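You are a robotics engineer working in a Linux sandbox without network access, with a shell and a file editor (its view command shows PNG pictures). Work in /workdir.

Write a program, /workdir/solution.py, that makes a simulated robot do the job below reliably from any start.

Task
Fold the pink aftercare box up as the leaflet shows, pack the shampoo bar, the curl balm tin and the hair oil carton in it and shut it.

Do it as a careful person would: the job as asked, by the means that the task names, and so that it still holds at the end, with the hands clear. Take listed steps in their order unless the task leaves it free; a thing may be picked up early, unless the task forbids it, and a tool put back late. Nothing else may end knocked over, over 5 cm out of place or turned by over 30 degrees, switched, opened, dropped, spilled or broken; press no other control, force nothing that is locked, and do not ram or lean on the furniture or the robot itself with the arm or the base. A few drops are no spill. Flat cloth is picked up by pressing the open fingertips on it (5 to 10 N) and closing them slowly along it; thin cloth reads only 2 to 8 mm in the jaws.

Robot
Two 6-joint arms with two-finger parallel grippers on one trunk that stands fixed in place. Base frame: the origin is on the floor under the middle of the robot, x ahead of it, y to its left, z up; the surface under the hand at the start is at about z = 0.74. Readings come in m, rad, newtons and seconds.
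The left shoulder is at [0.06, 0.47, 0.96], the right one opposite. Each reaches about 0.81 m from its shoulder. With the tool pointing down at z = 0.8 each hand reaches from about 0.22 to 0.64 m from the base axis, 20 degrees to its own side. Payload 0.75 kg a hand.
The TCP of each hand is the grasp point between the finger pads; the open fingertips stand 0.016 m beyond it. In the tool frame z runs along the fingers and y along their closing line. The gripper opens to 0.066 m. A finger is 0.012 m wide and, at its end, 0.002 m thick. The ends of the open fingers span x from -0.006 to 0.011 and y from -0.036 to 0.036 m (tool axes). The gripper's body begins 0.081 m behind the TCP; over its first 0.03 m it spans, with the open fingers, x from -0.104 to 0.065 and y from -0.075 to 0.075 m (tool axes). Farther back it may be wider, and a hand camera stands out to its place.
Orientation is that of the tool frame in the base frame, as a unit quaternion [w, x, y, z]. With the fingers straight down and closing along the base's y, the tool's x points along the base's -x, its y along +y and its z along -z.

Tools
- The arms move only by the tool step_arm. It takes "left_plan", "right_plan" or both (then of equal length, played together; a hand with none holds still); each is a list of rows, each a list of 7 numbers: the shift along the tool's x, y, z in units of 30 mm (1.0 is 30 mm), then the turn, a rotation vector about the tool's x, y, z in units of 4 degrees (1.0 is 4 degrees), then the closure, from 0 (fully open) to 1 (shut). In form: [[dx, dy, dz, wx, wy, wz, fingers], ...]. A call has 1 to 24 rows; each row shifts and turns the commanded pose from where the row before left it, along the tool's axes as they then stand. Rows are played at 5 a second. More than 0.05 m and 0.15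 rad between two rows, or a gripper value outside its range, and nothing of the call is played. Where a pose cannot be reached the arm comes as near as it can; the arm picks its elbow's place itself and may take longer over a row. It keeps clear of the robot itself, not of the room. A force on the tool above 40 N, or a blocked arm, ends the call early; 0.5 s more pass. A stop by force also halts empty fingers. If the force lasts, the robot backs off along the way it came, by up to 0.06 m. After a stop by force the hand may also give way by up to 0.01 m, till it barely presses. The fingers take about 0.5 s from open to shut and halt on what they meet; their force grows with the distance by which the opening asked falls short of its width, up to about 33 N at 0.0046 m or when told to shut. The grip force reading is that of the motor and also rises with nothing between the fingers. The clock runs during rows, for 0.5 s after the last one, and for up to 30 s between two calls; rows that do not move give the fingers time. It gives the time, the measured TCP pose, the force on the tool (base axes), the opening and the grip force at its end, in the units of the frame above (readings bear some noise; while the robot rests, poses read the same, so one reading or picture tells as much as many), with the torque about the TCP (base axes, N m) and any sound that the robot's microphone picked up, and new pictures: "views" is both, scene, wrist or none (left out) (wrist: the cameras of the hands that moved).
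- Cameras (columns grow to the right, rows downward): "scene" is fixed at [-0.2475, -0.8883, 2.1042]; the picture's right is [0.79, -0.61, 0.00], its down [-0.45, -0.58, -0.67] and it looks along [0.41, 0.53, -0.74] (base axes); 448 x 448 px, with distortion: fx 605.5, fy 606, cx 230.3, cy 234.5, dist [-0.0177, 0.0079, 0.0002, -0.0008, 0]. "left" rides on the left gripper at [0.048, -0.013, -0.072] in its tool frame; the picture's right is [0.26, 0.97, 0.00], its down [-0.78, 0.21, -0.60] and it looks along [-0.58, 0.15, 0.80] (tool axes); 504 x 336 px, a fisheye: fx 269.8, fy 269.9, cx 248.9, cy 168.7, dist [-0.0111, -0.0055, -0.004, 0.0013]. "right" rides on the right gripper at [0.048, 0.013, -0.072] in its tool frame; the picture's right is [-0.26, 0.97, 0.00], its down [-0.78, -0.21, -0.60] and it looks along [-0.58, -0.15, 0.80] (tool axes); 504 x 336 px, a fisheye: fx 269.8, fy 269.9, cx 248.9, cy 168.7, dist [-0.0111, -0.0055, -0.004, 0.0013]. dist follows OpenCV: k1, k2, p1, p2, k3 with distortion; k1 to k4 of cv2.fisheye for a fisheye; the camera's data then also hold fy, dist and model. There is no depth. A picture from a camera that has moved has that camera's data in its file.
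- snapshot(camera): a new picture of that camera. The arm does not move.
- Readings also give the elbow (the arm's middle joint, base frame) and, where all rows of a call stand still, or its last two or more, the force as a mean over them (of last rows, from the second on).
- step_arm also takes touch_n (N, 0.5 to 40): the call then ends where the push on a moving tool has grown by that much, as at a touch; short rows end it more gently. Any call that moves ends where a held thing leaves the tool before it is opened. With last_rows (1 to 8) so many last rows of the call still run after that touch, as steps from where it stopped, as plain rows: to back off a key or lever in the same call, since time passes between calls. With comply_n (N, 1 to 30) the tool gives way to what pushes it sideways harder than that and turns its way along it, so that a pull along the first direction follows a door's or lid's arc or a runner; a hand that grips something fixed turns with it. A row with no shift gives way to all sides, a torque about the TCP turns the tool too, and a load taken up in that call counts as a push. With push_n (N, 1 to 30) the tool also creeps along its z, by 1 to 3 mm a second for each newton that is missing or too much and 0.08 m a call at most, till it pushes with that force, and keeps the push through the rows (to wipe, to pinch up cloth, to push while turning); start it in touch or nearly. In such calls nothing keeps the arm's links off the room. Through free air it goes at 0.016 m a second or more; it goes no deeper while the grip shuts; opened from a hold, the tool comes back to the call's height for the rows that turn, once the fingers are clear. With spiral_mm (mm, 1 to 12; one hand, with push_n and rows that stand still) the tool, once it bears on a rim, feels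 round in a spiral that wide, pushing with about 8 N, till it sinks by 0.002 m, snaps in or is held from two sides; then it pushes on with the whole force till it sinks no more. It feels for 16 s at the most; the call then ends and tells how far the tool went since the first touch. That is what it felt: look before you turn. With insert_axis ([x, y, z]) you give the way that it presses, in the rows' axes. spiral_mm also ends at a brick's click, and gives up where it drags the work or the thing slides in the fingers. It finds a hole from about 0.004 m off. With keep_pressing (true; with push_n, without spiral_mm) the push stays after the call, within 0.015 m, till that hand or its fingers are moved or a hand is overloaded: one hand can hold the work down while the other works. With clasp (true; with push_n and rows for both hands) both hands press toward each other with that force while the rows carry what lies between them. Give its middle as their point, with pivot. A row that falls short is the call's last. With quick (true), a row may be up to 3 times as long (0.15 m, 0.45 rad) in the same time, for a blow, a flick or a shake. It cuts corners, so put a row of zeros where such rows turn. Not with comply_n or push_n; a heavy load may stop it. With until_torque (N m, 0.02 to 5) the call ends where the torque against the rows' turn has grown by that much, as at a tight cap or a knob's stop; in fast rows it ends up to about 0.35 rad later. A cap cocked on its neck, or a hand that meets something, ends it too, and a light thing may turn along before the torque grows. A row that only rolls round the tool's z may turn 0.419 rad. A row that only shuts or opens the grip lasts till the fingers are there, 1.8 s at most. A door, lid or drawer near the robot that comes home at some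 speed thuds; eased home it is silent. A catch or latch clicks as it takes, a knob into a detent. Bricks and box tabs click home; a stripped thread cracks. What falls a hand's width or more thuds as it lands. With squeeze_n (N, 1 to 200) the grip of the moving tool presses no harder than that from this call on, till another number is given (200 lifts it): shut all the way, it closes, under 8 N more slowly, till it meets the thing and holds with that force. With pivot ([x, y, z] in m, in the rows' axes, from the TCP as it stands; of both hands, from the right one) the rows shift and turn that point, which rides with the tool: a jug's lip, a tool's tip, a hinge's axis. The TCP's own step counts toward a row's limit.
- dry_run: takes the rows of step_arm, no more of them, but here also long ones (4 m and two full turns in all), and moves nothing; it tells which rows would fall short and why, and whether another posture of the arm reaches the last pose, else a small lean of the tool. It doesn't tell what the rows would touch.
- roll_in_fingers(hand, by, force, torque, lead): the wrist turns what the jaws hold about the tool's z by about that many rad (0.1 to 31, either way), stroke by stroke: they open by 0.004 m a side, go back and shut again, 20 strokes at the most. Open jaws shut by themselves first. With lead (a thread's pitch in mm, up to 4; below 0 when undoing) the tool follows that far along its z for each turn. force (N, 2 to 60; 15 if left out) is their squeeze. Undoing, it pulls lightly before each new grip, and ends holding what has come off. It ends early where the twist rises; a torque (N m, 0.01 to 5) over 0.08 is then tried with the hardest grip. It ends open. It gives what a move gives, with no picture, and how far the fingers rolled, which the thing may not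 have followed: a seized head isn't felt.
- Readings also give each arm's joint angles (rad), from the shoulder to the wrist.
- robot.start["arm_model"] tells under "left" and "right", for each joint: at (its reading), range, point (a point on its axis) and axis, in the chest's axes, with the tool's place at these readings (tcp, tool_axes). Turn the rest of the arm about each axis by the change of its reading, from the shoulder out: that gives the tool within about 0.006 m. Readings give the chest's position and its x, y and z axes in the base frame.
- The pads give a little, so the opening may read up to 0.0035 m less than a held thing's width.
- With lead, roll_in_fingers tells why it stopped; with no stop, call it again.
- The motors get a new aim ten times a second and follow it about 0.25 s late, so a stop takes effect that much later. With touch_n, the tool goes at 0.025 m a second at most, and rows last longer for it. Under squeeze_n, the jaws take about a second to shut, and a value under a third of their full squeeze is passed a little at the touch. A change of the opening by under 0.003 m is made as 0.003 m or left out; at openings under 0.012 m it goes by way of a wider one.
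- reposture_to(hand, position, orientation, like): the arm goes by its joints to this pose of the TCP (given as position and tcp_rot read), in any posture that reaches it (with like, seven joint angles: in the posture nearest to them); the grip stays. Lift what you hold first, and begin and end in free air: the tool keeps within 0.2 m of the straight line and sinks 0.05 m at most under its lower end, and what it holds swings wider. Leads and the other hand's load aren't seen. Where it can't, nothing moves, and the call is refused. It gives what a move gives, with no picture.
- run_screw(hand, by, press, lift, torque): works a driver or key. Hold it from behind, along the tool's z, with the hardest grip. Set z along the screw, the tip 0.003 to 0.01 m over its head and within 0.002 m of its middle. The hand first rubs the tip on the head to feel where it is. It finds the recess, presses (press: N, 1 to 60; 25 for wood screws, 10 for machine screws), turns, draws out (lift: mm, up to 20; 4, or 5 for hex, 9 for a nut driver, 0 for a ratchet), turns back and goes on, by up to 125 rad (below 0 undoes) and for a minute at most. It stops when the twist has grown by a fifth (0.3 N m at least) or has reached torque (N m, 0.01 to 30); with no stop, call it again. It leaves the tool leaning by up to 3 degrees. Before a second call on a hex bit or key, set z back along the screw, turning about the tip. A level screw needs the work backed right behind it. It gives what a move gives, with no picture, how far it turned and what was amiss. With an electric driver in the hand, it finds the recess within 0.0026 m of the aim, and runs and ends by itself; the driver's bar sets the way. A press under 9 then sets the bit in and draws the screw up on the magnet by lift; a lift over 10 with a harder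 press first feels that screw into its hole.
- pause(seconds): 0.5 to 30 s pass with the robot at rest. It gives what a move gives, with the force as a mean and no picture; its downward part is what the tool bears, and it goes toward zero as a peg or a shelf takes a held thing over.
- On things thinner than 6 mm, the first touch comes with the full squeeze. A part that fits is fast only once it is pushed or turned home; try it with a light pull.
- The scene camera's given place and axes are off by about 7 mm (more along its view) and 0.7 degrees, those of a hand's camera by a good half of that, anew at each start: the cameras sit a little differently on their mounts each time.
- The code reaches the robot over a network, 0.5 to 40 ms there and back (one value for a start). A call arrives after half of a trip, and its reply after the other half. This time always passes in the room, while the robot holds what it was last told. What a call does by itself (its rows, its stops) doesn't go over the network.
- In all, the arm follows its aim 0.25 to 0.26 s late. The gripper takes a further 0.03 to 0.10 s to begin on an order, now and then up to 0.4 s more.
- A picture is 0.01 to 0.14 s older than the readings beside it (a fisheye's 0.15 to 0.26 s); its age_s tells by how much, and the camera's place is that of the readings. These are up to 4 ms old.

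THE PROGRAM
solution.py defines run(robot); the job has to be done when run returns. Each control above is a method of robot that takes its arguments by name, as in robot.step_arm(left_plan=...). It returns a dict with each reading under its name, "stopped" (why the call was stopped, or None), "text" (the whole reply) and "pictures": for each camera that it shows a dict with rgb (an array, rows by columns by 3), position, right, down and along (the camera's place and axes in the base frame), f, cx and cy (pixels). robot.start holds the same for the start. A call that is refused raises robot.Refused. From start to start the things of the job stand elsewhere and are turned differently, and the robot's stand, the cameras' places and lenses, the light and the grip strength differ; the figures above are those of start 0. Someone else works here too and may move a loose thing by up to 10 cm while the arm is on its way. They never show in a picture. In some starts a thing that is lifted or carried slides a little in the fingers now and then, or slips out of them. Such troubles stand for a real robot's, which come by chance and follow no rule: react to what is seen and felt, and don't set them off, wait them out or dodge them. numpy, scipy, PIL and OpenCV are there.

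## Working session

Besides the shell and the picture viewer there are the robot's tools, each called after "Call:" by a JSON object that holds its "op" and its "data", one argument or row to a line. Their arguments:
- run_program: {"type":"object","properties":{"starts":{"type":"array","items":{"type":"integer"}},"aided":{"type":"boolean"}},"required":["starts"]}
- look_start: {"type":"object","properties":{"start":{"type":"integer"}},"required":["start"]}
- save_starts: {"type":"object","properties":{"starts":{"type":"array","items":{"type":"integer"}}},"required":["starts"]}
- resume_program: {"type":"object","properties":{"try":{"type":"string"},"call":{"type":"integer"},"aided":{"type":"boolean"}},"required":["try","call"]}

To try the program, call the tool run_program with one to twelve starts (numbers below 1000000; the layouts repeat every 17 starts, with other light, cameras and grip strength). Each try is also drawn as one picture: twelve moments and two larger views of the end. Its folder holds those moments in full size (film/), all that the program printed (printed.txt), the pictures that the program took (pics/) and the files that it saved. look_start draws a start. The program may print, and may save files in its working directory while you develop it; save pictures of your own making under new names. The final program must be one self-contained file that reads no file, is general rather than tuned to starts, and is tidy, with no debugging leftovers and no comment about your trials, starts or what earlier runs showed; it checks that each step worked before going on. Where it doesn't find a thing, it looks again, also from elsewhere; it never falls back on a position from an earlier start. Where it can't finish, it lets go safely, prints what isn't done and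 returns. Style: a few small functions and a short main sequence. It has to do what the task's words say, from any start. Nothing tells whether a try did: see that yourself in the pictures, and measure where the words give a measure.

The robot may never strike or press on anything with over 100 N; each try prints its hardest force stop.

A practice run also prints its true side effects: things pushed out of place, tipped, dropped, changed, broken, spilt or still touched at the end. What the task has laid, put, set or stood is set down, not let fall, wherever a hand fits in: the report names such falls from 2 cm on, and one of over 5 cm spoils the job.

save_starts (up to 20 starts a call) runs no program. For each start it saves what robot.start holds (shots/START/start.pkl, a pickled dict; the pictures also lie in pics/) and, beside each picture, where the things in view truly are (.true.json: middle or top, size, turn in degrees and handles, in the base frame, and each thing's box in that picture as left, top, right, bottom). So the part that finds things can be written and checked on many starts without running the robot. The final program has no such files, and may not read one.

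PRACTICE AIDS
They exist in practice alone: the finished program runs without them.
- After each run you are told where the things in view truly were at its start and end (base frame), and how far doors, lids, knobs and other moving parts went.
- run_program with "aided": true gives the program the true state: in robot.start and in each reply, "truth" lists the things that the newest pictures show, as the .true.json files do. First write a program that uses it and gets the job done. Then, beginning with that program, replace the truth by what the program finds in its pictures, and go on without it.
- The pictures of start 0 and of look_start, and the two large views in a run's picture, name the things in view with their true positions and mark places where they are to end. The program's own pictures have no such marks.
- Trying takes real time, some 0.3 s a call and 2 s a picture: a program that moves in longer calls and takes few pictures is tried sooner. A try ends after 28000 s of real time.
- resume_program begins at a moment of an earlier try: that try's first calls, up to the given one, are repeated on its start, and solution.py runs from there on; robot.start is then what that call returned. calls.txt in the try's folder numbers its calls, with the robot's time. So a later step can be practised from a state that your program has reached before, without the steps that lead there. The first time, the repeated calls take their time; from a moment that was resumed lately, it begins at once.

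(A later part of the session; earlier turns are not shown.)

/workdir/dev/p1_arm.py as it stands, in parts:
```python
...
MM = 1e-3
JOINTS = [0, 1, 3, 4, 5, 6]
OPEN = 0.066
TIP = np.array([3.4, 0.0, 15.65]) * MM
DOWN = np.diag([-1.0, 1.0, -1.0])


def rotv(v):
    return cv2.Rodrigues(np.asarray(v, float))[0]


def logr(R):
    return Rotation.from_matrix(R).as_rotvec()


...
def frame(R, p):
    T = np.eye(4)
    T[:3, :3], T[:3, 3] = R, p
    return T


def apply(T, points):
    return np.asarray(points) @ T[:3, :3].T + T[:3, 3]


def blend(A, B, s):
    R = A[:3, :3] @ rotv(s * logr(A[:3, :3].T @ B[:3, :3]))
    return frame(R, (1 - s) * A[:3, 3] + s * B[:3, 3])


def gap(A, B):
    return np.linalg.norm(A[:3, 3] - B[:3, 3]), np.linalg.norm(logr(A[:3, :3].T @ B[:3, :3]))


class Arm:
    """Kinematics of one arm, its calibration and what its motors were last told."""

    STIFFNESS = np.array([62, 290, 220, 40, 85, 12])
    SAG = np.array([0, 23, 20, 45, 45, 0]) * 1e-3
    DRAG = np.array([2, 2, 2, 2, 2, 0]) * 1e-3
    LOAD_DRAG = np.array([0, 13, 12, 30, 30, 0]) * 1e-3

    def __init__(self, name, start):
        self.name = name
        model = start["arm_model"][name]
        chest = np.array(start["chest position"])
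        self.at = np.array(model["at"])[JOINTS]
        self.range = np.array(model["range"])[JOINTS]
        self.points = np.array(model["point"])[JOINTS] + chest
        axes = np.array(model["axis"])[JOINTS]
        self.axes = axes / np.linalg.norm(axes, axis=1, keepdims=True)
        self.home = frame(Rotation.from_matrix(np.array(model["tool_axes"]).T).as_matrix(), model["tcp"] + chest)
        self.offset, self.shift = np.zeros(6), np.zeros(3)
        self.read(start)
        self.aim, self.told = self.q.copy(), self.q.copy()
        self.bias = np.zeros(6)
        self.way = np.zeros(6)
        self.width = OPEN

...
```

```bash
cd /workdir/dev
python3 - <<'E'
s=open('p1_arm.py').read()
s=s[:s.index("class Arm:")]+'''class Mishap(Exception):
    """A step did not go as planned."""


class Arm:
    """One arm: its kinematics, its calibration and what its motors were last told."""

    STIFFNESS = np.array([62, 290, 220, 40, 85, 12])
    SAG = np.array([0, 23, 20, 45, 45, 0]) * 1e-3
    DRAG = np.array([2, 2, 2, 2, 2, 0]) * 1e-3
    LOAD_DRAG = np.array([0, 12, 11, 30, 30, 0]) * 1e-3

    def __init__(self, robot, name):
        self.robot, self.name = robot, name
        model = robot.start["arm_model"][name]
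        chest = np.array(robot.start["chest position"])
        self.at = np.array(model["at"])[JOINTS]
        self.range = np.array(model["range"])[JOINTS]
        self.points = np.array(model["point"])[JOINTS] + chest
        axes = np.array(model["axis"])[JOINTS]
        self.axes = axes / np.linalg.norm(axes, axis=1, keepdims=True)
        self.home = frame(Rotation.from_matrix(np.array(model["tool_axes"]).T).as_matrix(), model["tcp"] + chest)
        self.offset, self.shift = np.zeros(6), np.zeros(3)
        self.read(robot.start)
        self.width = min(self.opening, OPEN)
        self.forget()

    def forget(self):
        self.aim, self.told = self.q.copy(), self.q.copy()
        self.bias, self.way, self.push = np.zeros(6), np.zeros(6), np.zeros(3)

    def chain(self, q):
        T, points, axes = np.eye(4), [], []
        for point, axis, angle in zip(self.points, self.axes, q - self.at):
            points.append(apply(T, point))
            axes.append(T[:3, :3] @ axis)
            R = rotv(axis * angle)
            T = T @ frame(R, point - R @ point)
        return T @ self.home, np.array(points), np.array(axes)

    def tip(self, q=None):
        """True pose of the point midway between the fingertips."""
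        T = self.chain((self.q if q is None else q) + self.offset)[0]
        return frame(T[:3, :3], apply(T, TIP) + self.shift)

    def solve(self, tip, q):
        """Joint readings near q that put the fingertips at a true pose, and by how much they miss it."""
        goal = apply(tip, -TIP) - self.shift
        for _ in range(60):
            now, points, axes = self.chain(q + self.offset)
            miss = np.r_[goal - now[:3, 3], 0.2 * logr(tip[:3, :3] @ now[:3, :3].T)]
            if np.abs(miss).max() < 2e-5:
                break
            J = np.r_[np.cross(axes, now[:3, 3] - points).T, 0.2 * axes.T]
            step = J.T @ np.linalg.solve(J @ J.T + 2e-5 * np.eye(6), miss)
            q = q + step * min(1, 0.3 / np.abs(step).max())
            q = np.clip(q, self.range[:, 0] + 0.05, self.range[:, 1] - 0.05)
            q[2] = max(q[2], ELBOW_MIN)
        return q, np.linalg.norm(miss)

    def read(self, reply):
        q = np.array(reply[self.name + "_joint angles"])[JOINTS]
        tcp, points, axes = self.chain(q)
        J = np.cross(axes, tcp[:3, 3] - points).T
        miss = reply[self.name + "_position"] - tcp[:3, 3]
        self.q = q + J.T @ np.linalg.solve(J @ J.T + 0.02 * np.eye(3), miss)
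        self.force = np.array(reply[self.name + "_ft_force"])
        self.opening = reply[self.name + "_width"]
        self.reply = reply

    def lead(self, q, push):
        """Motor aim that holds the joints at q against sag and friction while the fingertips push."""
        tcp, points, axes = self.chain(q)
        masses = ((points[2], 2, 0.5), (points[4], 4, 0.5), (apply(tcp, [0, 0, -0.1]), 6, 1.0))
        load = sum(m * (np.arange(6) < n) * np.cross(axes, points - p)[:, 2] for p, n, m in masses)
        self.way = np.clip(self.way + (q - self.aim) / 3e-3, -1, 1)
        if push[2] < 0:
            self.way[1:3] = 1, 0
        self.aim = q
        effort = np.cross(axes, apply(tcp, TIP) - points) @ push / self.STIFFNESS
        return q + self.way * (self.DRAG + self.LOAD_DRAG * np.abs(load)) - self.SAG * load + self.bias + effort

    def rows_to(self, told, width):
        start, rows = self.told, []
        length, turn = gap(self.chain(start)[0], self.chain(told)[0])
        n = int(max(length / 0.045, turn / 0.135)) + 1
        for s in np.arange(1, n + 1) / n:
            A, self.told = self.chain(self.told)[0], start + s * (told - start)
            step = np.linalg.inv(A) @ self.chain(self.told)[0]
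            row = (*step[:3, 3] / 0.03, *np.degrees(logr(step[:3, :3])) / 4, np.clip(1 - width / OPEN, 0, 1))
            rows.append([float(v) for v in row])
        self.width = width
        return rows

    def play(self, rows, **options):
        for i in range(0, len(rows), 24):
            self.read(self.robot.step_arm(**{self.name + "_plan": rows[i:i + 24]}, **options))
            if self.reply["stopped"]:
                self.forget()
                raise Mishap(self.reply["stopped"])

    def route(self, goals, step):
        """Joint angles and jaw openings, row by row, through (tip pose, opening) goals."""
        route, q, width = [], self.aim, self.width
        for goal, new_width in goals:
            start = self.tip(q)
            length, turn = gap(start, goal)
            n = int(max(length / step, turn / min(5 * step, 0.12))) + 1
            for s in np.arange(1, n + 1) / n:
                q, miss = self.solve(blend(start, goal, s), q)
                route.append((q, width + s * (new_width - width)))
            if miss > 4 * MM:
                raise Mishap("the %s hand does not reach" % self.name)
            width = new_width
        return route

    def follow(self, route, push=(0, 0, 0), wait=0, **options):
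        before, self.push, rows = self.push, np.array(push, float), []
        for i, (q, width) in enumerate(route):
            s = min(1, (i + 1) / min(3, len(route)))
            rows += self.rows_to(self.lead(q, before + s * (self.push - before)), width)
        self.play(rows + [[0.0] * 6 + rows[-1][6:]] * wait, **options)

    def go(self, goals, step=0.02, **options):
        self.follow(self.route(goals, step), **options)

    def grip(self, width, squeeze=200, wait=4):
        self.follow([(self.aim, width)], self.push, wait, squeeze_n=squeeze)

    def trim(self):
        """Take the miss of the last free move into account in the next ones."""
        self.bias = np.clip(self.bias + 0.8 * (self.aim - self.q), -0.012, 0.012)

    def press(self, newtons):
        """Push down where the fingertips stand, correcting by the force that is felt."""
        push = np.array([0.0, 0.0, -newtons])
        for _ in range(3):
            self.follow([(self.aim, self.width)], push, wait=3)
            if abs(self.force[2] - newtons) < 3:
                break
            push[2] = np.clip(push[2] + 0.8 * (self.force[2] - newtons), -newtons - 10, -1)

    def posture(self, tips):
        """Joint angles, elbow up and wrist unflipped, for a run of tip poses; None where it is out of reach."""
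        away = tips[0][:2, 3] - self.points[0][:2]
        waist = self.at[0] + self.axes[0][2] * (np.arctan2(away[1], away[0]) - self.heading)
        for roll in (0.0, 2.0, -2.0):
            q, run = np.array([waist, 0.4, 1.5, 0.0, 1.2, roll]), []
            for tip in tips:
                q, miss = self.solve(tip, q)
                if miss > MM or q[4] < 0.1:
                    break
                run.append(q)
            else:
                return np.array(run)
        return None

    def travel(self, tip, width, clear):
        """Go through free air, at least at height clear, to a tip pose."""
        self.bias = np.zeros(6)
        lifted = [T.copy() for T in (self.tip(self.aim), tip)]
        for T in lifted:
            T[2, 3] = max(T[2, 3], clear)
        run = self.posture(lifted[::-1][:1] + [tip])
        if run is None:
            raise Mishap("the %s hand does not reach" % self.name)
        route = self.route([(lifted[0], self.width)], 0.035)
        start = route[-1][0]
        n = int(np.abs((run[0] - start) / [0.06, 0.06, 0.08, 0.12, 0.12, 0.13]).max()) + 1
        route += [(start + s * (run[0] - start), width) for s in np.arange(1, n + 1) / n]
        n = int(gap(lifted[1], tip)[0] / 0.03) + 1
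        route += [(self.solve(blend(lifted[1], tip, s), run[0])[0], width) for s in np.arange(1, n + 1) / n]
        self.follow(route, squeeze_n=200)

    def resync(self):
        """Tell the motors an absolute pose, so that what they were told is known again."""
        self.forget()
        self.told = self.lead(self.q, self.push)
        T = self.chain(self.told)[0]
        x, y, z, w = Rotation.from_matrix(T[:3, :3]).as_quat()
        self.read(self.robot.reposture_to(hand=self.name, position=T[:3, 3].tolist(), orientation=[w, x, y, z]))
'''
s=s.replace("        self.offset, self.shift = np.zeros(6), np.zeros(3)\n","        reach = self.points[4] - self.points[0]\n        self.heading = np.arctan2(reach[1], reach[0])\n        self.offset, self.shift = np.zeros(6), np.zeros(3)\n")
s=s.replace("OPEN = 0.066\n","OPEN = 0.066\nELBOW_MIN = 0.55\nTABLE = 0.74\n")
open('p1_arm.py','w').write(s)
E
python3 - <<'E'
import pickle,numpy as np
st=pickle.load(open('/workdir/shots/7/start.pkl','rb'))
np.set_printoptions(precision=3,suppress=True)
for k,v in st['arm_model']['left'].items(): print(k,np.array(v).tolist())
print([k for k in st]); print(st["left joints allow a turn about the tool's z of"])
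E
cat > p2_box.py <<'E'


CARD = 3.0
HINGES = {  # panel: parent, a point of its crease on the flat blank (mm), the direction in which it runs out
    "right side": ("base", (81.5, 0), 0),
    "left side": ("base", (-81.5, 0), 180),
    "right front ear": ("right side", (81.5, -73.2), -90),
    "right back ear": ("right side", (81.5, 73.2), 90),
    "left front ear": ("left side", (-81.5, -73.2), -90),
    "left back ear": ("left side", (-81.5, 73.2), 90),
    "front wall": ("base", (0, -76.5), -90),
    "wall top": ("front wall", (0, -125.7), -90),
    "inner wall": ("wall top", (0, -132.6), -90),
    "back wall": ("base", (0, 76.5), 90),
    "lid": ("back wall", (0, 125.7), 90),
    "right lid wing": ("lid", (77, 197), 0),
    "left lid wing": ("lid", (-77, 197), 180),
    "lid flap": ("lid", (0, 268.6), 90),
}


class Box:
    """Where the blank lies and how far each crease is folded (degrees)."""

    def __init__(self, x, y, yaw):
        self.x, self.y, self.yaw = x, y, yaw
        self.fold = dict.fromkeys(HINGES, 0.0)

    def panel(self, name, fold=None):
        """Takes points of the flat blank (m, z up from its underside) to where this panel has them."""
        if name == "base":
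            return frame(rz(self.yaw), [self.x, self.y, TABLE])
        parent, point, heading = HINGES[name]
        point = np.array([*point, CARD / 2]) * MM
        R = rz(heading) @ ry(-{**self.fold, **(fold or {})}[name]) @ rz(-heading)
        return self.panel(parent, fold) @ frame(R, point - R @ point)

    def crease(self, name, fold=None):
        """Frame on a crease: x runs out along the unfolded panel, y along the crease, z to the inside."""
        parent, point, heading = HINGES[name]
        return self.panel(parent, fold) @ frame(rz(heading), np.array([*point, CARD / 2]) * MM)
E
cat > p4_job.py <<'E'


def across(F, u, w, tilt, width=0.0, v=0.0, flip=1):
    """Tip pose for jaws that close across the crease F and lean inward by tilt, the inner tip at u, v, w (mm)."""
    R = ry(-tilt)
    return F @ frame(R @ rz(-90 * flip) @ DOWN, (np.array([u, v, w]) + R @ [width / 2, 0, 0]) * MM)


def raised(T, height):
    return frame(np.eye(3), [0, 0, height]) @ T


def alight(arm, tip, width, clear, heights=(22, 8)):
    """Come straight down on a pose, trimming the arm's error on the way."""
    arm.travel(raised(tip, 60 * MM), width, clear)
    for height in heights:
        arm.go([(raised(tip, height * MM), width)], 0.015)
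        arm.trim()
    arm.go([(tip, width)], 0.004)


def lever(arm, F, inside, edge, tilt, final, v=0.0, flip=1):
    """Stand one fingertip inside a crease, catch the flap's edge with the other and lean the hand over."""
    width = min(66, inside + edge + 7)

    def pose(lean, opening, lift=0.0):
        return across(F, -inside, CARD / 2 + lift, lean, opening, v, flip)

    alight(arm, pose(-2.3, width), width * MM, TABLE + 0.09)
    arm.press(15)
    arm.grip((inside + edge - 8) * MM, 7, wait=6)
    caught = arm.opening / MM
    log("caught", arm)
    leans = np.linspace(0, tilt, 5)[1:]
    widths = np.linspace(caught, final, 5)[1:]
    arm.go([(pose(a, b), max(b - 8, 0) * MM) for a, b in zip(leans, widths)], 0.024, push=arm.push, wait=2)
    log("leaned", arm)
    return pose


def withdraw(arm, pose, tilt):
    arm.go([(pose(tilt, 62, 3), 62 * MM)], 0.008, squeeze_n=200, wait=1)
    out = pose(tilt, 62) @ frame(np.eye(3), [0, 0, -0.035])
    arm.go([(raised(out, 0.02), OPEN), (pose(0, 66, 90), OPEN)], 0.025)


def fold_side(job, name):
    arm = job.left
    flip = 1 if name == "right side" else -1
    for _ in range(6):
        angle = job.box.fold[name]
        if angle > 72:
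            return
        edge = 49.3 * np.cos(np.radians(angle)) + CARD / 2 * np.sin(np.radians(angle))
        if angle < 3:
            inside, tilt, final = 8, 30, 55
        elif angle < 24:
            inside, tilt, final = 10, 50, 50
        else:
            inside, tilt, final = 59 - edge, 48, 22
        pose = lever(arm, job.box.crease(name), inside, edge, tilt, final, 0, flip)
        if final < 30:
            arm.go([(pose(tilt, 8), 0.0)], 0.004, push=arm.push, wait=4, squeeze_n=15)
            log("shut", arm)
        withdraw(arm, pose, tilt)
        job.look(arm)


def fold_ear(job, name):
    arm = job.left
    side = HINGES[name][0]
    up = 1 if (side == "right side") == ("back" in name) else -1

    def pose(angle, height, flip, lean=86):
        F = job.box.crease(name, {side: lean})
        R = ry(-angle) @ rx(90 * up) @ rz(-90) @ rz(90 * flip) @ DOWN
        R = ry(-angle) @ rx(90 * up) @ rz(90 - 90 * flip) @ DOWN
        return F @ frame(R, ry(-angle) @ [42 * MM, -up * height * MM, 0])

    angles = np.linspace(0, 162, 10)
    runs = {flip: arm.posture([pose(a, 30, flip) for a in angles]) for flip in (1, -1)}
    flip = min((f for f in runs if runs[f] is not None), key=lambda f: np.abs(runs[f][:, 5]).max())
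    alight(arm, pose(0, 30, flip), 40 * MM, TABLE + 0.09, heights=(30,))
    arm.grip(0, 15, wait=6)
    log("pinched", arm)
    for k in (3, 6, 9):
        arm.go([(pose(a, 30, flip), 0) for a in angles[k - 2:k + 1]], 0.024)
        log("turned", arm)
    arm.go([(pose(angles[-2], 30, flip), 0), (pose(angles[-3], 30, flip), 0), (pose(110, 30, flip), 0)], 0.024)
    arm.go([(pose(100, 30, flip), 0.03), (pose(100, 70, flip), 0.03)], 0.01, squeeze_n=200)
    job.look(arm)
E
cat > dbg.py <<'E'

import pickle,os
np.set_printoptions(precision=4, suppress=True, linewidth=200)
CAL={(7, 'left'):[1.0, 0.38, 0.01, -4.06, 1.55, 1.48, 4.8, 2.78, 1.48, -0.13, -0.22, -0.3, 4.3, -4.05, 1.0],
(7, 'right'):[0.94, -0.08, 0.43, -3.37, 0.92, -1.33, -3.8, 3.13, 2.87, 0.01, 0.01, -0.09, 4.12, 4.42, -1.79]}
LOG=open('log.txt','w'); PICS=[]; J=None
SHORT={n:''.join(w[0] for w in n.split())+(n.split()[-1][1] if n in('lid','left side','right side') else '') for n in HINGES}
def say(*a): print(*a,file=LOG,flush=True)
def tr(r): return {t['name'][19:] if t['name'].startswith('pink') else t['name']:t for t in r.get('truth',[])}
def ang(r):
    T=tr(r); o=[]
    if '' in T: t=T['']; o.append('(%d %d %d y%.0f t%.0f)'%(*np.round((np.array(t['centre'])-[0,0,.741])/MM),t['yaw'],t['tilt']))
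    return ' '.join(o+['%s:%.0f'%(SHORT[n],T[n]['now']) for n in HINGES if n in T and abs(T[n]['now'])>.9])
def log(tag,a):
    B=np.linalg.inv(J.box.panel('base')); T=B@a.tip(); A=B@a.tip(a.aim)
    say(J.robot.n,a.name[0],tag,(T[:3,3]/MM).round().astype(int),'e',((T-A)[:3,3]/MM).round(1),'w',round(a.opening/MM,1),'g',a.reply[a.name+'_gripper_force'],'F',(B[:3,:3]@a.force).round().astype(int),ang(a.reply))
class Count:
    def __init__(s,r): s.r=r; s.n=int(os.environ.get('N0',0))+N0; s.start=r.start; s.Refused=r.Refused
    def __getattr__(s,k):
        def f(**kw):
            s.n+=1; r=getattr(s.r,k)(**kw)
            if r.get('stopped'): say(s.n,'STOP',r['stopped'])
            for key in r:
                if 'sound' in key or 'hear' in key or 'micro' in key: say(s.n,key,r[key])
            if r.get('pictures'): PICS.append(r); pickle.dump(PICS,open('log.pkl','wb'))
            return r
        return f
class Job:
    def __init__(s,robot):
        global J; J=s
        s.robot=robot=Count(robot); s.left,s.right=Arm(robot,'left'),Arm(robot,'right')
        for a in (s.left,s.right):
            a.offset=np.radians(CAL[7,a.name][:6]); a.shift=np.array(CAL[7,a.name][12:])*MM; a.resync()
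        s.box=Box(0,0,0); s.take(robot.start)
    def take(s,r):
        T=tr(r)
        if '' in T: s.box.x,s.box.y,s.box.yaw=*T['']['centre'][:2],T['']['yaw']
        for n in HINGES:
            if n in T: s.box.fold[n]=T[n]['now']
    def look(s,a,views='both'):
        a.play([[0.]*6+[1-a.width/OPEN]],views=views); s.take(a.reply); say(s.robot.n,'  pic',len(PICS)-1,ang(a.reply))
def at(job,p,R=np.eye(3)): return job.box.panel('base')@frame(R@DOWN,np.array(p,float)*MM)
E
cat > mk.sh <<'E'
#!/bin/sh
cd /workdir/dev; cat p1_arm.py p2_box.py p4_job.py dbg.py - > ../solution.py; python3 -m py_compile ../solution.py
E
chmod +x mk.sh; echo 'cat $(ls -d /workdir/runs/* | tail -1)/log.txt' > lg; chmod +x lg
./mk.sh <<'E'
N0=0
def run(robot):
    job=Job(robot)
    job.right.travel(frame(rz(60)@DOWN,[.33,-.28,.92]),OPEN,.9)
    fold_side(job,'right side'); fold_side(job,'left side')
    for n in ('right front ear','left front ear','right back ear','left back ear'): fold_ear(job,n)
E
cat > fake.py <<'E'
# kinematic stand-in for the robot: checks that a program runs and stays in reach
import sys,pickle,os,json,numpy as np,runpy
os.makedirs('/tmp/fake',exist_ok=True); os.chdir('/tmp/fake')
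G=runpy.run_path('/workdir/solution.py')
def make(seed,G=G):
    st=pickle.load(open(f'/workdir/shots/{seed}/start.pkl','rb'))
    class R:
        class Refused(Exception): pass
        start=st
    return R
if __name__=='__main__':
    from types import SimpleNamespace as NS
    a=G['Arm'](make(7),'left'); B=G['Box'](.385,.07,0); B.fold['right side']=B.fold['left side']=85
    print(a.posture([G['across'](B.crease('right side'),-8,1.5,t,55) for t in (0,25,50)]).round(2))
    print(a.posture([G['across'](B.crease('left side'),-8,1.5,t,55,0,-1) for t in (0,25,50)]).round(2))
    rx,ry,rz,DOWN=[G[k] for k in('rx','ry','rz','DOWN')]
    for name in ('right front ear','left front ear','right back ear','left back ear'):
        side=G['HINGES'][name][0]; up = 1 if (side == "right side") == ("back" in name) else -1
        F=B.crease(name); print(name,(F[:3,:3]@rx(90*up)@DOWN).round(1).tolist(), (F[:3,:3]@[0,-up,0]).round(1))
E
python3 fake.py
```

```text
at [0.94492, 0.47037, 0.0, 1.18386, 0.0007, 1.50465, 0.94021]
range [[-3.05433, 3.05433], [-1.81514, 1.22173], [0.0, 0.0], [0.03491, 3.10669], [-3.05433, 3.05433], [-1.8326, 2.19911], [-3.05433, 3.05433]]
point [[0.06, 0.47, -0.048], [0.06, 0.47, 0.0], [0.06, 0.47, 0.0], [0.1707, 0.3168, 0.2404], [0.2875, 0.1553, 0.2238], [0.3459, 0.0745, 0.2154], [0.3447, 0.0759, 0.1107]]
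axis [[0.0, 0.0, -1.0], [0.8104, 0.5858, 0.0], [0.0, 0.0, 0.0], [0.8104, 0.5858, 0.0], [-0.5838, 0.8076, 0.0834], [0.8104, 0.5859, -0.0007], [0.0107, -0.0137, 0.9998]]
slides [False, False, False, False, False, False, False]
tcp [0.3438, 0.0772, 0.0157]
tool_axes [[-0.9999, 0.0038, 0.01], [0.0039, 0.9999, 0.0137], [-0.0099, 0.0137, -0.9999]]
['stopped', 'text', 'time_s', 'left_position', 'left_tcp_rot', 'left_ft_force', 'left_wrist_torque', 'left_width', 'left_gripper_force', 'left_joint angles', 'left_elbow', 'right_position', 'right_tcp_rot', 'right_ft_force', 'right_wrist_torque', 'right_width', 'right_gripper_force', 'right_joint angles', 'right_elbow', 'chest position', 'chest axes', 'pictures', 'arm_model']
[[ 0.76  1.13  0.7  -0.    1.31 -0.81]
 [ 0.88  0.87  1.26 -0.48  0.79 -0.39]
 [ 1.01  0.84  1.52 -1.32  0.74  0.47]]
[[ 1.06  0.68  1.61 -0.    0.85 -0.51]
 [ 0.9   0.84  1.32  0.35  1.28 -0.82]
 [ 0.79  1.13  0.89  0.59  1.78 -0.86]]
right front ear [[-0.0, 1.0, -0.1], [1.0, 0.0, -0.0], [-0.0, -0.1, -1.0]] [0.1 0.  1. ]
left front ear [[0.0, 1.0, 0.1], [1.0, -0.0, 0.0], [0.0, 0.1, -1.0]] [-0.1 -0.   1. ]
right back ear [[-0.0, -1.0, -0.1], [-1.0, 0.0, 0.0], [-0.0, 0.1, -1.0]] [ 0.1 -0.   1. ]
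left back ear [[-0.0, -1.0, 0.1], [-1.0, 0.0, 0.0], [-0.0, -0.1, -1.0]] [-0.1 -0.   1. ]Traceback (most recent call last):
  File "<stdin>", line 5, in <module>
KeyError: "left joints allow a turn about the tool's z of"
```

Call:
{"op": "run_program", "data": {
  "starts": [7],
  "aided": true
}}

```text
start 7: the program crashed; ended at 168 s after 107 calls; force stops 0; side effects: care back is still touched; care flap is still touched; care left side is still touched; picture: runs/014_start7/film.png
truly, at the start (base frame, m): pink aftercare box middle [0.379, 0.065, 0.741], turned 5.0 degrees; shampoo bar middle [0.49, -0.268, 0.754], turned 107.0 degrees; pink aftercare box inside top [0.379, 0.067, 0.743], turned 5.0 degrees; curl balm tin middle [0.414, -0.286, 0.754], turned 95.0 degrees; hair oil carton middle [0.343, -0.302, 0.754], turned 100.0 degrees; pink aftercare box left side middle [0.273, 0.056, 0.741], turned to -0.0 degrees (shut 90.0, open 0.0); pink aftercare box back wall middle [0.37, 0.166, 0.741], turned to -0.0 degrees (shut 90.0, open 0.0); pink aftercare box left back ear middle [0.265, 0.156, 0.741], turned to 0.0 degrees (shut 90.0, open 0.0); pink aftercare box front wall middle [0.388, -0.036, 0.741], turned to -0.0 degrees (shut 90.0, open 0.0); pink aftercare box right side middle [0.485, 0.075, 0.741], turned to -0.0 degrees (shut 90.0, open 0.0); pink aftercare box left front ear middle [0.283, -0.046, 0.741], turned to -0.0 degrees (shut 90.0, open 0.0); pink aftercare box wall top middle [0.391, -0.064, 0.741], turned to -0.0 degrees (shut 90.0, open 0.0); pink aftercare box right back ear middle [0.476, 0.175, 0.741], turned to 0.0 degrees (shut 90.0, open 0.0); goods tray middle [0.417, -0.285, 0.745], turned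 103.0 degrees; pink aftercare box inner wall middle [0.393, -0.091, 0.741], turned to 0.0 degrees (shut 90.0, open 0.0); pink aftercare box right front ear middle [0.494, -0.028, 0.741], turned to -0.0 degrees (shut 90.0, open 0.0)
truly, at the end (base frame, m): pink aftercare box middle [0.25, 0.048, 0.789], turned 6.0 degrees; shampoo bar middle [0.49, -0.268, 0.754], turned 107.0 degrees; pink aftercare box inside top [0.251, 0.05, 0.791], turned 6.0 degrees; curl balm tin middle [0.414, -0.286, 0.754], turned 95.0 degrees; hair oil carton middle [0.343, -0.302, 0.754], turned 100.0 degrees; pink aftercare box left side middle [0.16, 0.039, 0.844], turned to 0.7 degrees (shut 90.0, open 0.0); pink aftercare box left front ear middle [0.168, -0.063, 0.839], turned to 1.1 degrees (shut 90.0, open 0.0); pink aftercare box left back ear middle [0.152, 0.139, 0.848], turned to 0.6 degrees (shut 90.0, open 0.0); goods tray middle [0.417, -0.285, 0.745], turned 103.0 degrees; pink aftercare box front wall middle [0.258, -0.053, 0.785], turned to 0.4 degrees (shut 90.0, open 0.0); pink aftercare box back wall middle [0.243, 0.149, 0.794], turned to 0.1 degrees (shut 90.0, open 0.0); pink aftercare box wall top middle [0.26, -0.081, 0.783], turned to -0.1 degrees (shut 90.0, open 0.0); pink aftercare box inner wall middle [0.262, -0.108, 0.782], turned to -0.1 degrees (shut 90.0, open 0.0); pink aftercare box left lid wing middle [0.153, 0.239, 0.847], turned to 0.5 degrees (shut 90.0, open 0.0); pink aftercare box right side middle [0.342, 0.056, 0.759], turned to 57.3 degrees (shut 90.0, open 0.0); pink aftercare box lid middle [0.235, 0.245, 0.798], turned to -0.2 degrees (shut 90.0, open 0.0)
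truly, parts that move: pink aftercare box left side turns from 90 (shut) to 0 (open) degrees: -0 at the start, -1.7 to 0.7 on the way, 0.7 at the end; pink aftercare box back wall turns from 90 (shut) to 0 (open) degrees: -0 at the start, -1.7 to 3.7 on the way, 0.1 at the end; pink aftercare box left back ear turns from 90 (shut) to 0 (open) degrees: 0 at the start, 0 to 0.6 on the way, 0.6 at the end; pink aftercare box front wall turns from 90 (shut) to 0 (open) degrees: -0 at the start, -0.1 to 2.3 on the way, 0.4 at the end; pink aftercare box right side turns from 90 (shut) to 0 (open) degrees: -0 at the start, -0 to 140.1 on the way, 57.3 at the end; pink aftercare box left front ear turns from 90 (shut) to 0 (open) degrees: -0 at the start, -0 to 1.3 on the way, 1.1 at the end; pink aftercare box wall top turns from 90 (shut) to 0 (open) degrees: -0 at the start, -0.1 to 0.1 on the way, -0.1 at the end; pink aftercare box right back ear turns from 90 (shut) to 0 (open) degrees: 0 at the start, -11.1 to 2.3 on the way, 0.8 at the end
Traceback (most recent call last):
  File "solution.py", line 416, in run
    for n in ('right front ear','left front ear','right back ear','left back ear'): fold_ear(job,n)
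                                                                                    ~~~~~~~~^^^^^^^
  File "solution.py", line 359, in fold_ear
    flip = min((f for f in runs if runs[f] is not None), key=lambda f: np.abs(runs[f][:, 5]).max())
ValueError: min() iterable argument is empty
```

```bash
/workdir/dev/lg
```

```text
10 l caught [103   1   1] e [-2.1  1.  -1. ] w 57.3 g 9.0 F [-1  1 17] (381 65 0 y5 t0)
11 l leaned [95  0 15] e [-1.8  0.2 -1.7] w 47.5 g 0.0 F [-1  0 20] (382 65 0 y5 t0) rsi:5
14   pic 0 (381 65 1 y5 t0) rsi:5
20 l caught [102   1   1] e [-2.   0.8 -0.9] w 57.5 g 6.1 F [ 3 -3 16] (382 65 0 y5 t0) rsi:5
21 l leaned [92  1 22] e [ 4.4  0.6 -0.4] w 45.2 g 8.5 F [ 4 -2 16] (377 66 0 y5 t0) rsi:56
24   pic 1 (376 66 1 y5 t0) rsi:27
30 l caught [98 -1  1] e [-2.2 -0.9 -0.8] w 55.4 g 6.2 F [ 1 -1 17] (379 66 0 y5 t0) rsi:27
31 l leaned [72 -2  8] e [-2.  -1.8 -3. ] w 11.8 g 0.1 F [ 0 -3 14] (379 66 0 y5 t0) rsi:132
32 l shut [71 -1  7] e [ 0.7 -1.4  0.7] w 9.0 g 15.3 F [-5  5 24] (378 67 0 y5 t0) rsi:140 rfe:-11 rbe:-11
35   pic 2 (410 69 153 y3 t61) rsi:72 bw:-2
43 l caught [-104   -2    5] e [ 1.8 -2.4  3.4] w 49.6 g 0.0 F [ 0  1 19] (221 57 56 y5 t43) rsi:52 rfe:1 rbe:2 fw:2 bw:4 li:13
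44 l leaned [-101   -1   13] e [-3.8 -0.6 -4. ] w 47.0 g 0.2 F [-2  1  7] (224 58 56 y6 t37) rsi:56 fw:1
47   pic 3 (225 58 56 y7 t37) rsi:56 fw:1
55 l caught [-97  -6  98] e [ 8.3 -6.4 96.5] w 49.1 g 0.1 F [ 3 -3 10] (197 45 94 y-1 t0) rsi:58 lfe:1
56 l leaned [-100   -2  108] e [-2.8 -2.  91.6] w 46.8 g 0.2 F [-2  5 10] (196 46 93 y-1 t0) rsi:58 lfe:1
59   pic 4 (235 47 53 y6 t34) rsi:58 lfe:1
67 l caught [-99  -3  96] e [ 6.8 -3.2 94.2] w 50.5 g 0.8 F [ 0 -2  6] (247 47 93 y5 t0) rsi:58 lfe:1
68 l leaned [-94  -1 108] e [ 3.3 -0.9 91.4] w 46.9 g 0.1 F [-2  6 11] (247 48 93 y4 t0) rsi:58 lfe:1
71   pic 5 (236 47 53 y6 t34) rsi:58 lfe:1
79 l caught [-102   -2   96] e [ 3.8 -2.2 94.1] w 50.8 g 0.8 F [1 0 4] (249 48 91 y5 t2) rsi:58 lsi:-2 lfe:1
80 l leaned [-97  -1 108] e [ 0.1 -0.8 91.5] w 46.9 g 0.1 F [-3  4  9] (249 48 93 y4 t1) rsi:58 lfe:1
83   pic 6 (239 49 51 y6 t33) rsi:58 lsi:-1 lfe:1
91 l caught [-97  -4  96] e [ 8.3 -4.2 94.6] w 49.7 g 0.9 F [ 1 -4  5] (252 48 84 y4 t7) rsi:58 lsi:-2 lfe:1
92 l leaned [-94  -1 108] e [ 2.9 -1.2 91.4] w 46.1 g 0.0 F [-2  5  9] (252 49 91 y4 t2) rsi:58 lsi:-1 lfe:1
95   pic 7 (245 48 50 y6 t32) rsi:57 lfe:1
103 l caught [-97  -3  97] e [ 8.2 -3.2 94.9] w 49.7 g 1.5 F [ 3 -4  5] (245 48 49 y6 t32) rsi:57 lfe:1
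104 l leaned [-91  -1 108] e [ 6.4 -1.4 90.8] w 46.1 g 0.1 F [-2  4  6] (247 48 49 y6 t31) rsi:57 lfe:1
107   pic 8 (250 48 48 y6 t31) rsi:57 lfe:1
```

```bash
cd /workdir; ls dev runs
```

```text
dev:
base0.py
bundle.py
dbg.py
errm.py
exp_base.py
fake.py
film.py
fing.py
fing2.py
flatfit.py
fric.py
fric2.py
fric3.py
fric4.py
fric5.py
fric6.py
fric7.py
kin.py
lg
mk.sh
p1_arm.py
p2_box.py
p4_job.py
plot.py
top.py
u.py

runs:
002_start0
003_start1
003_start7
004_start7
005_start7
006_start12
006_start7
007_start7
008_start7
009_start7
010_start7
011_start7
012_start7
013_start7
014_start7
```

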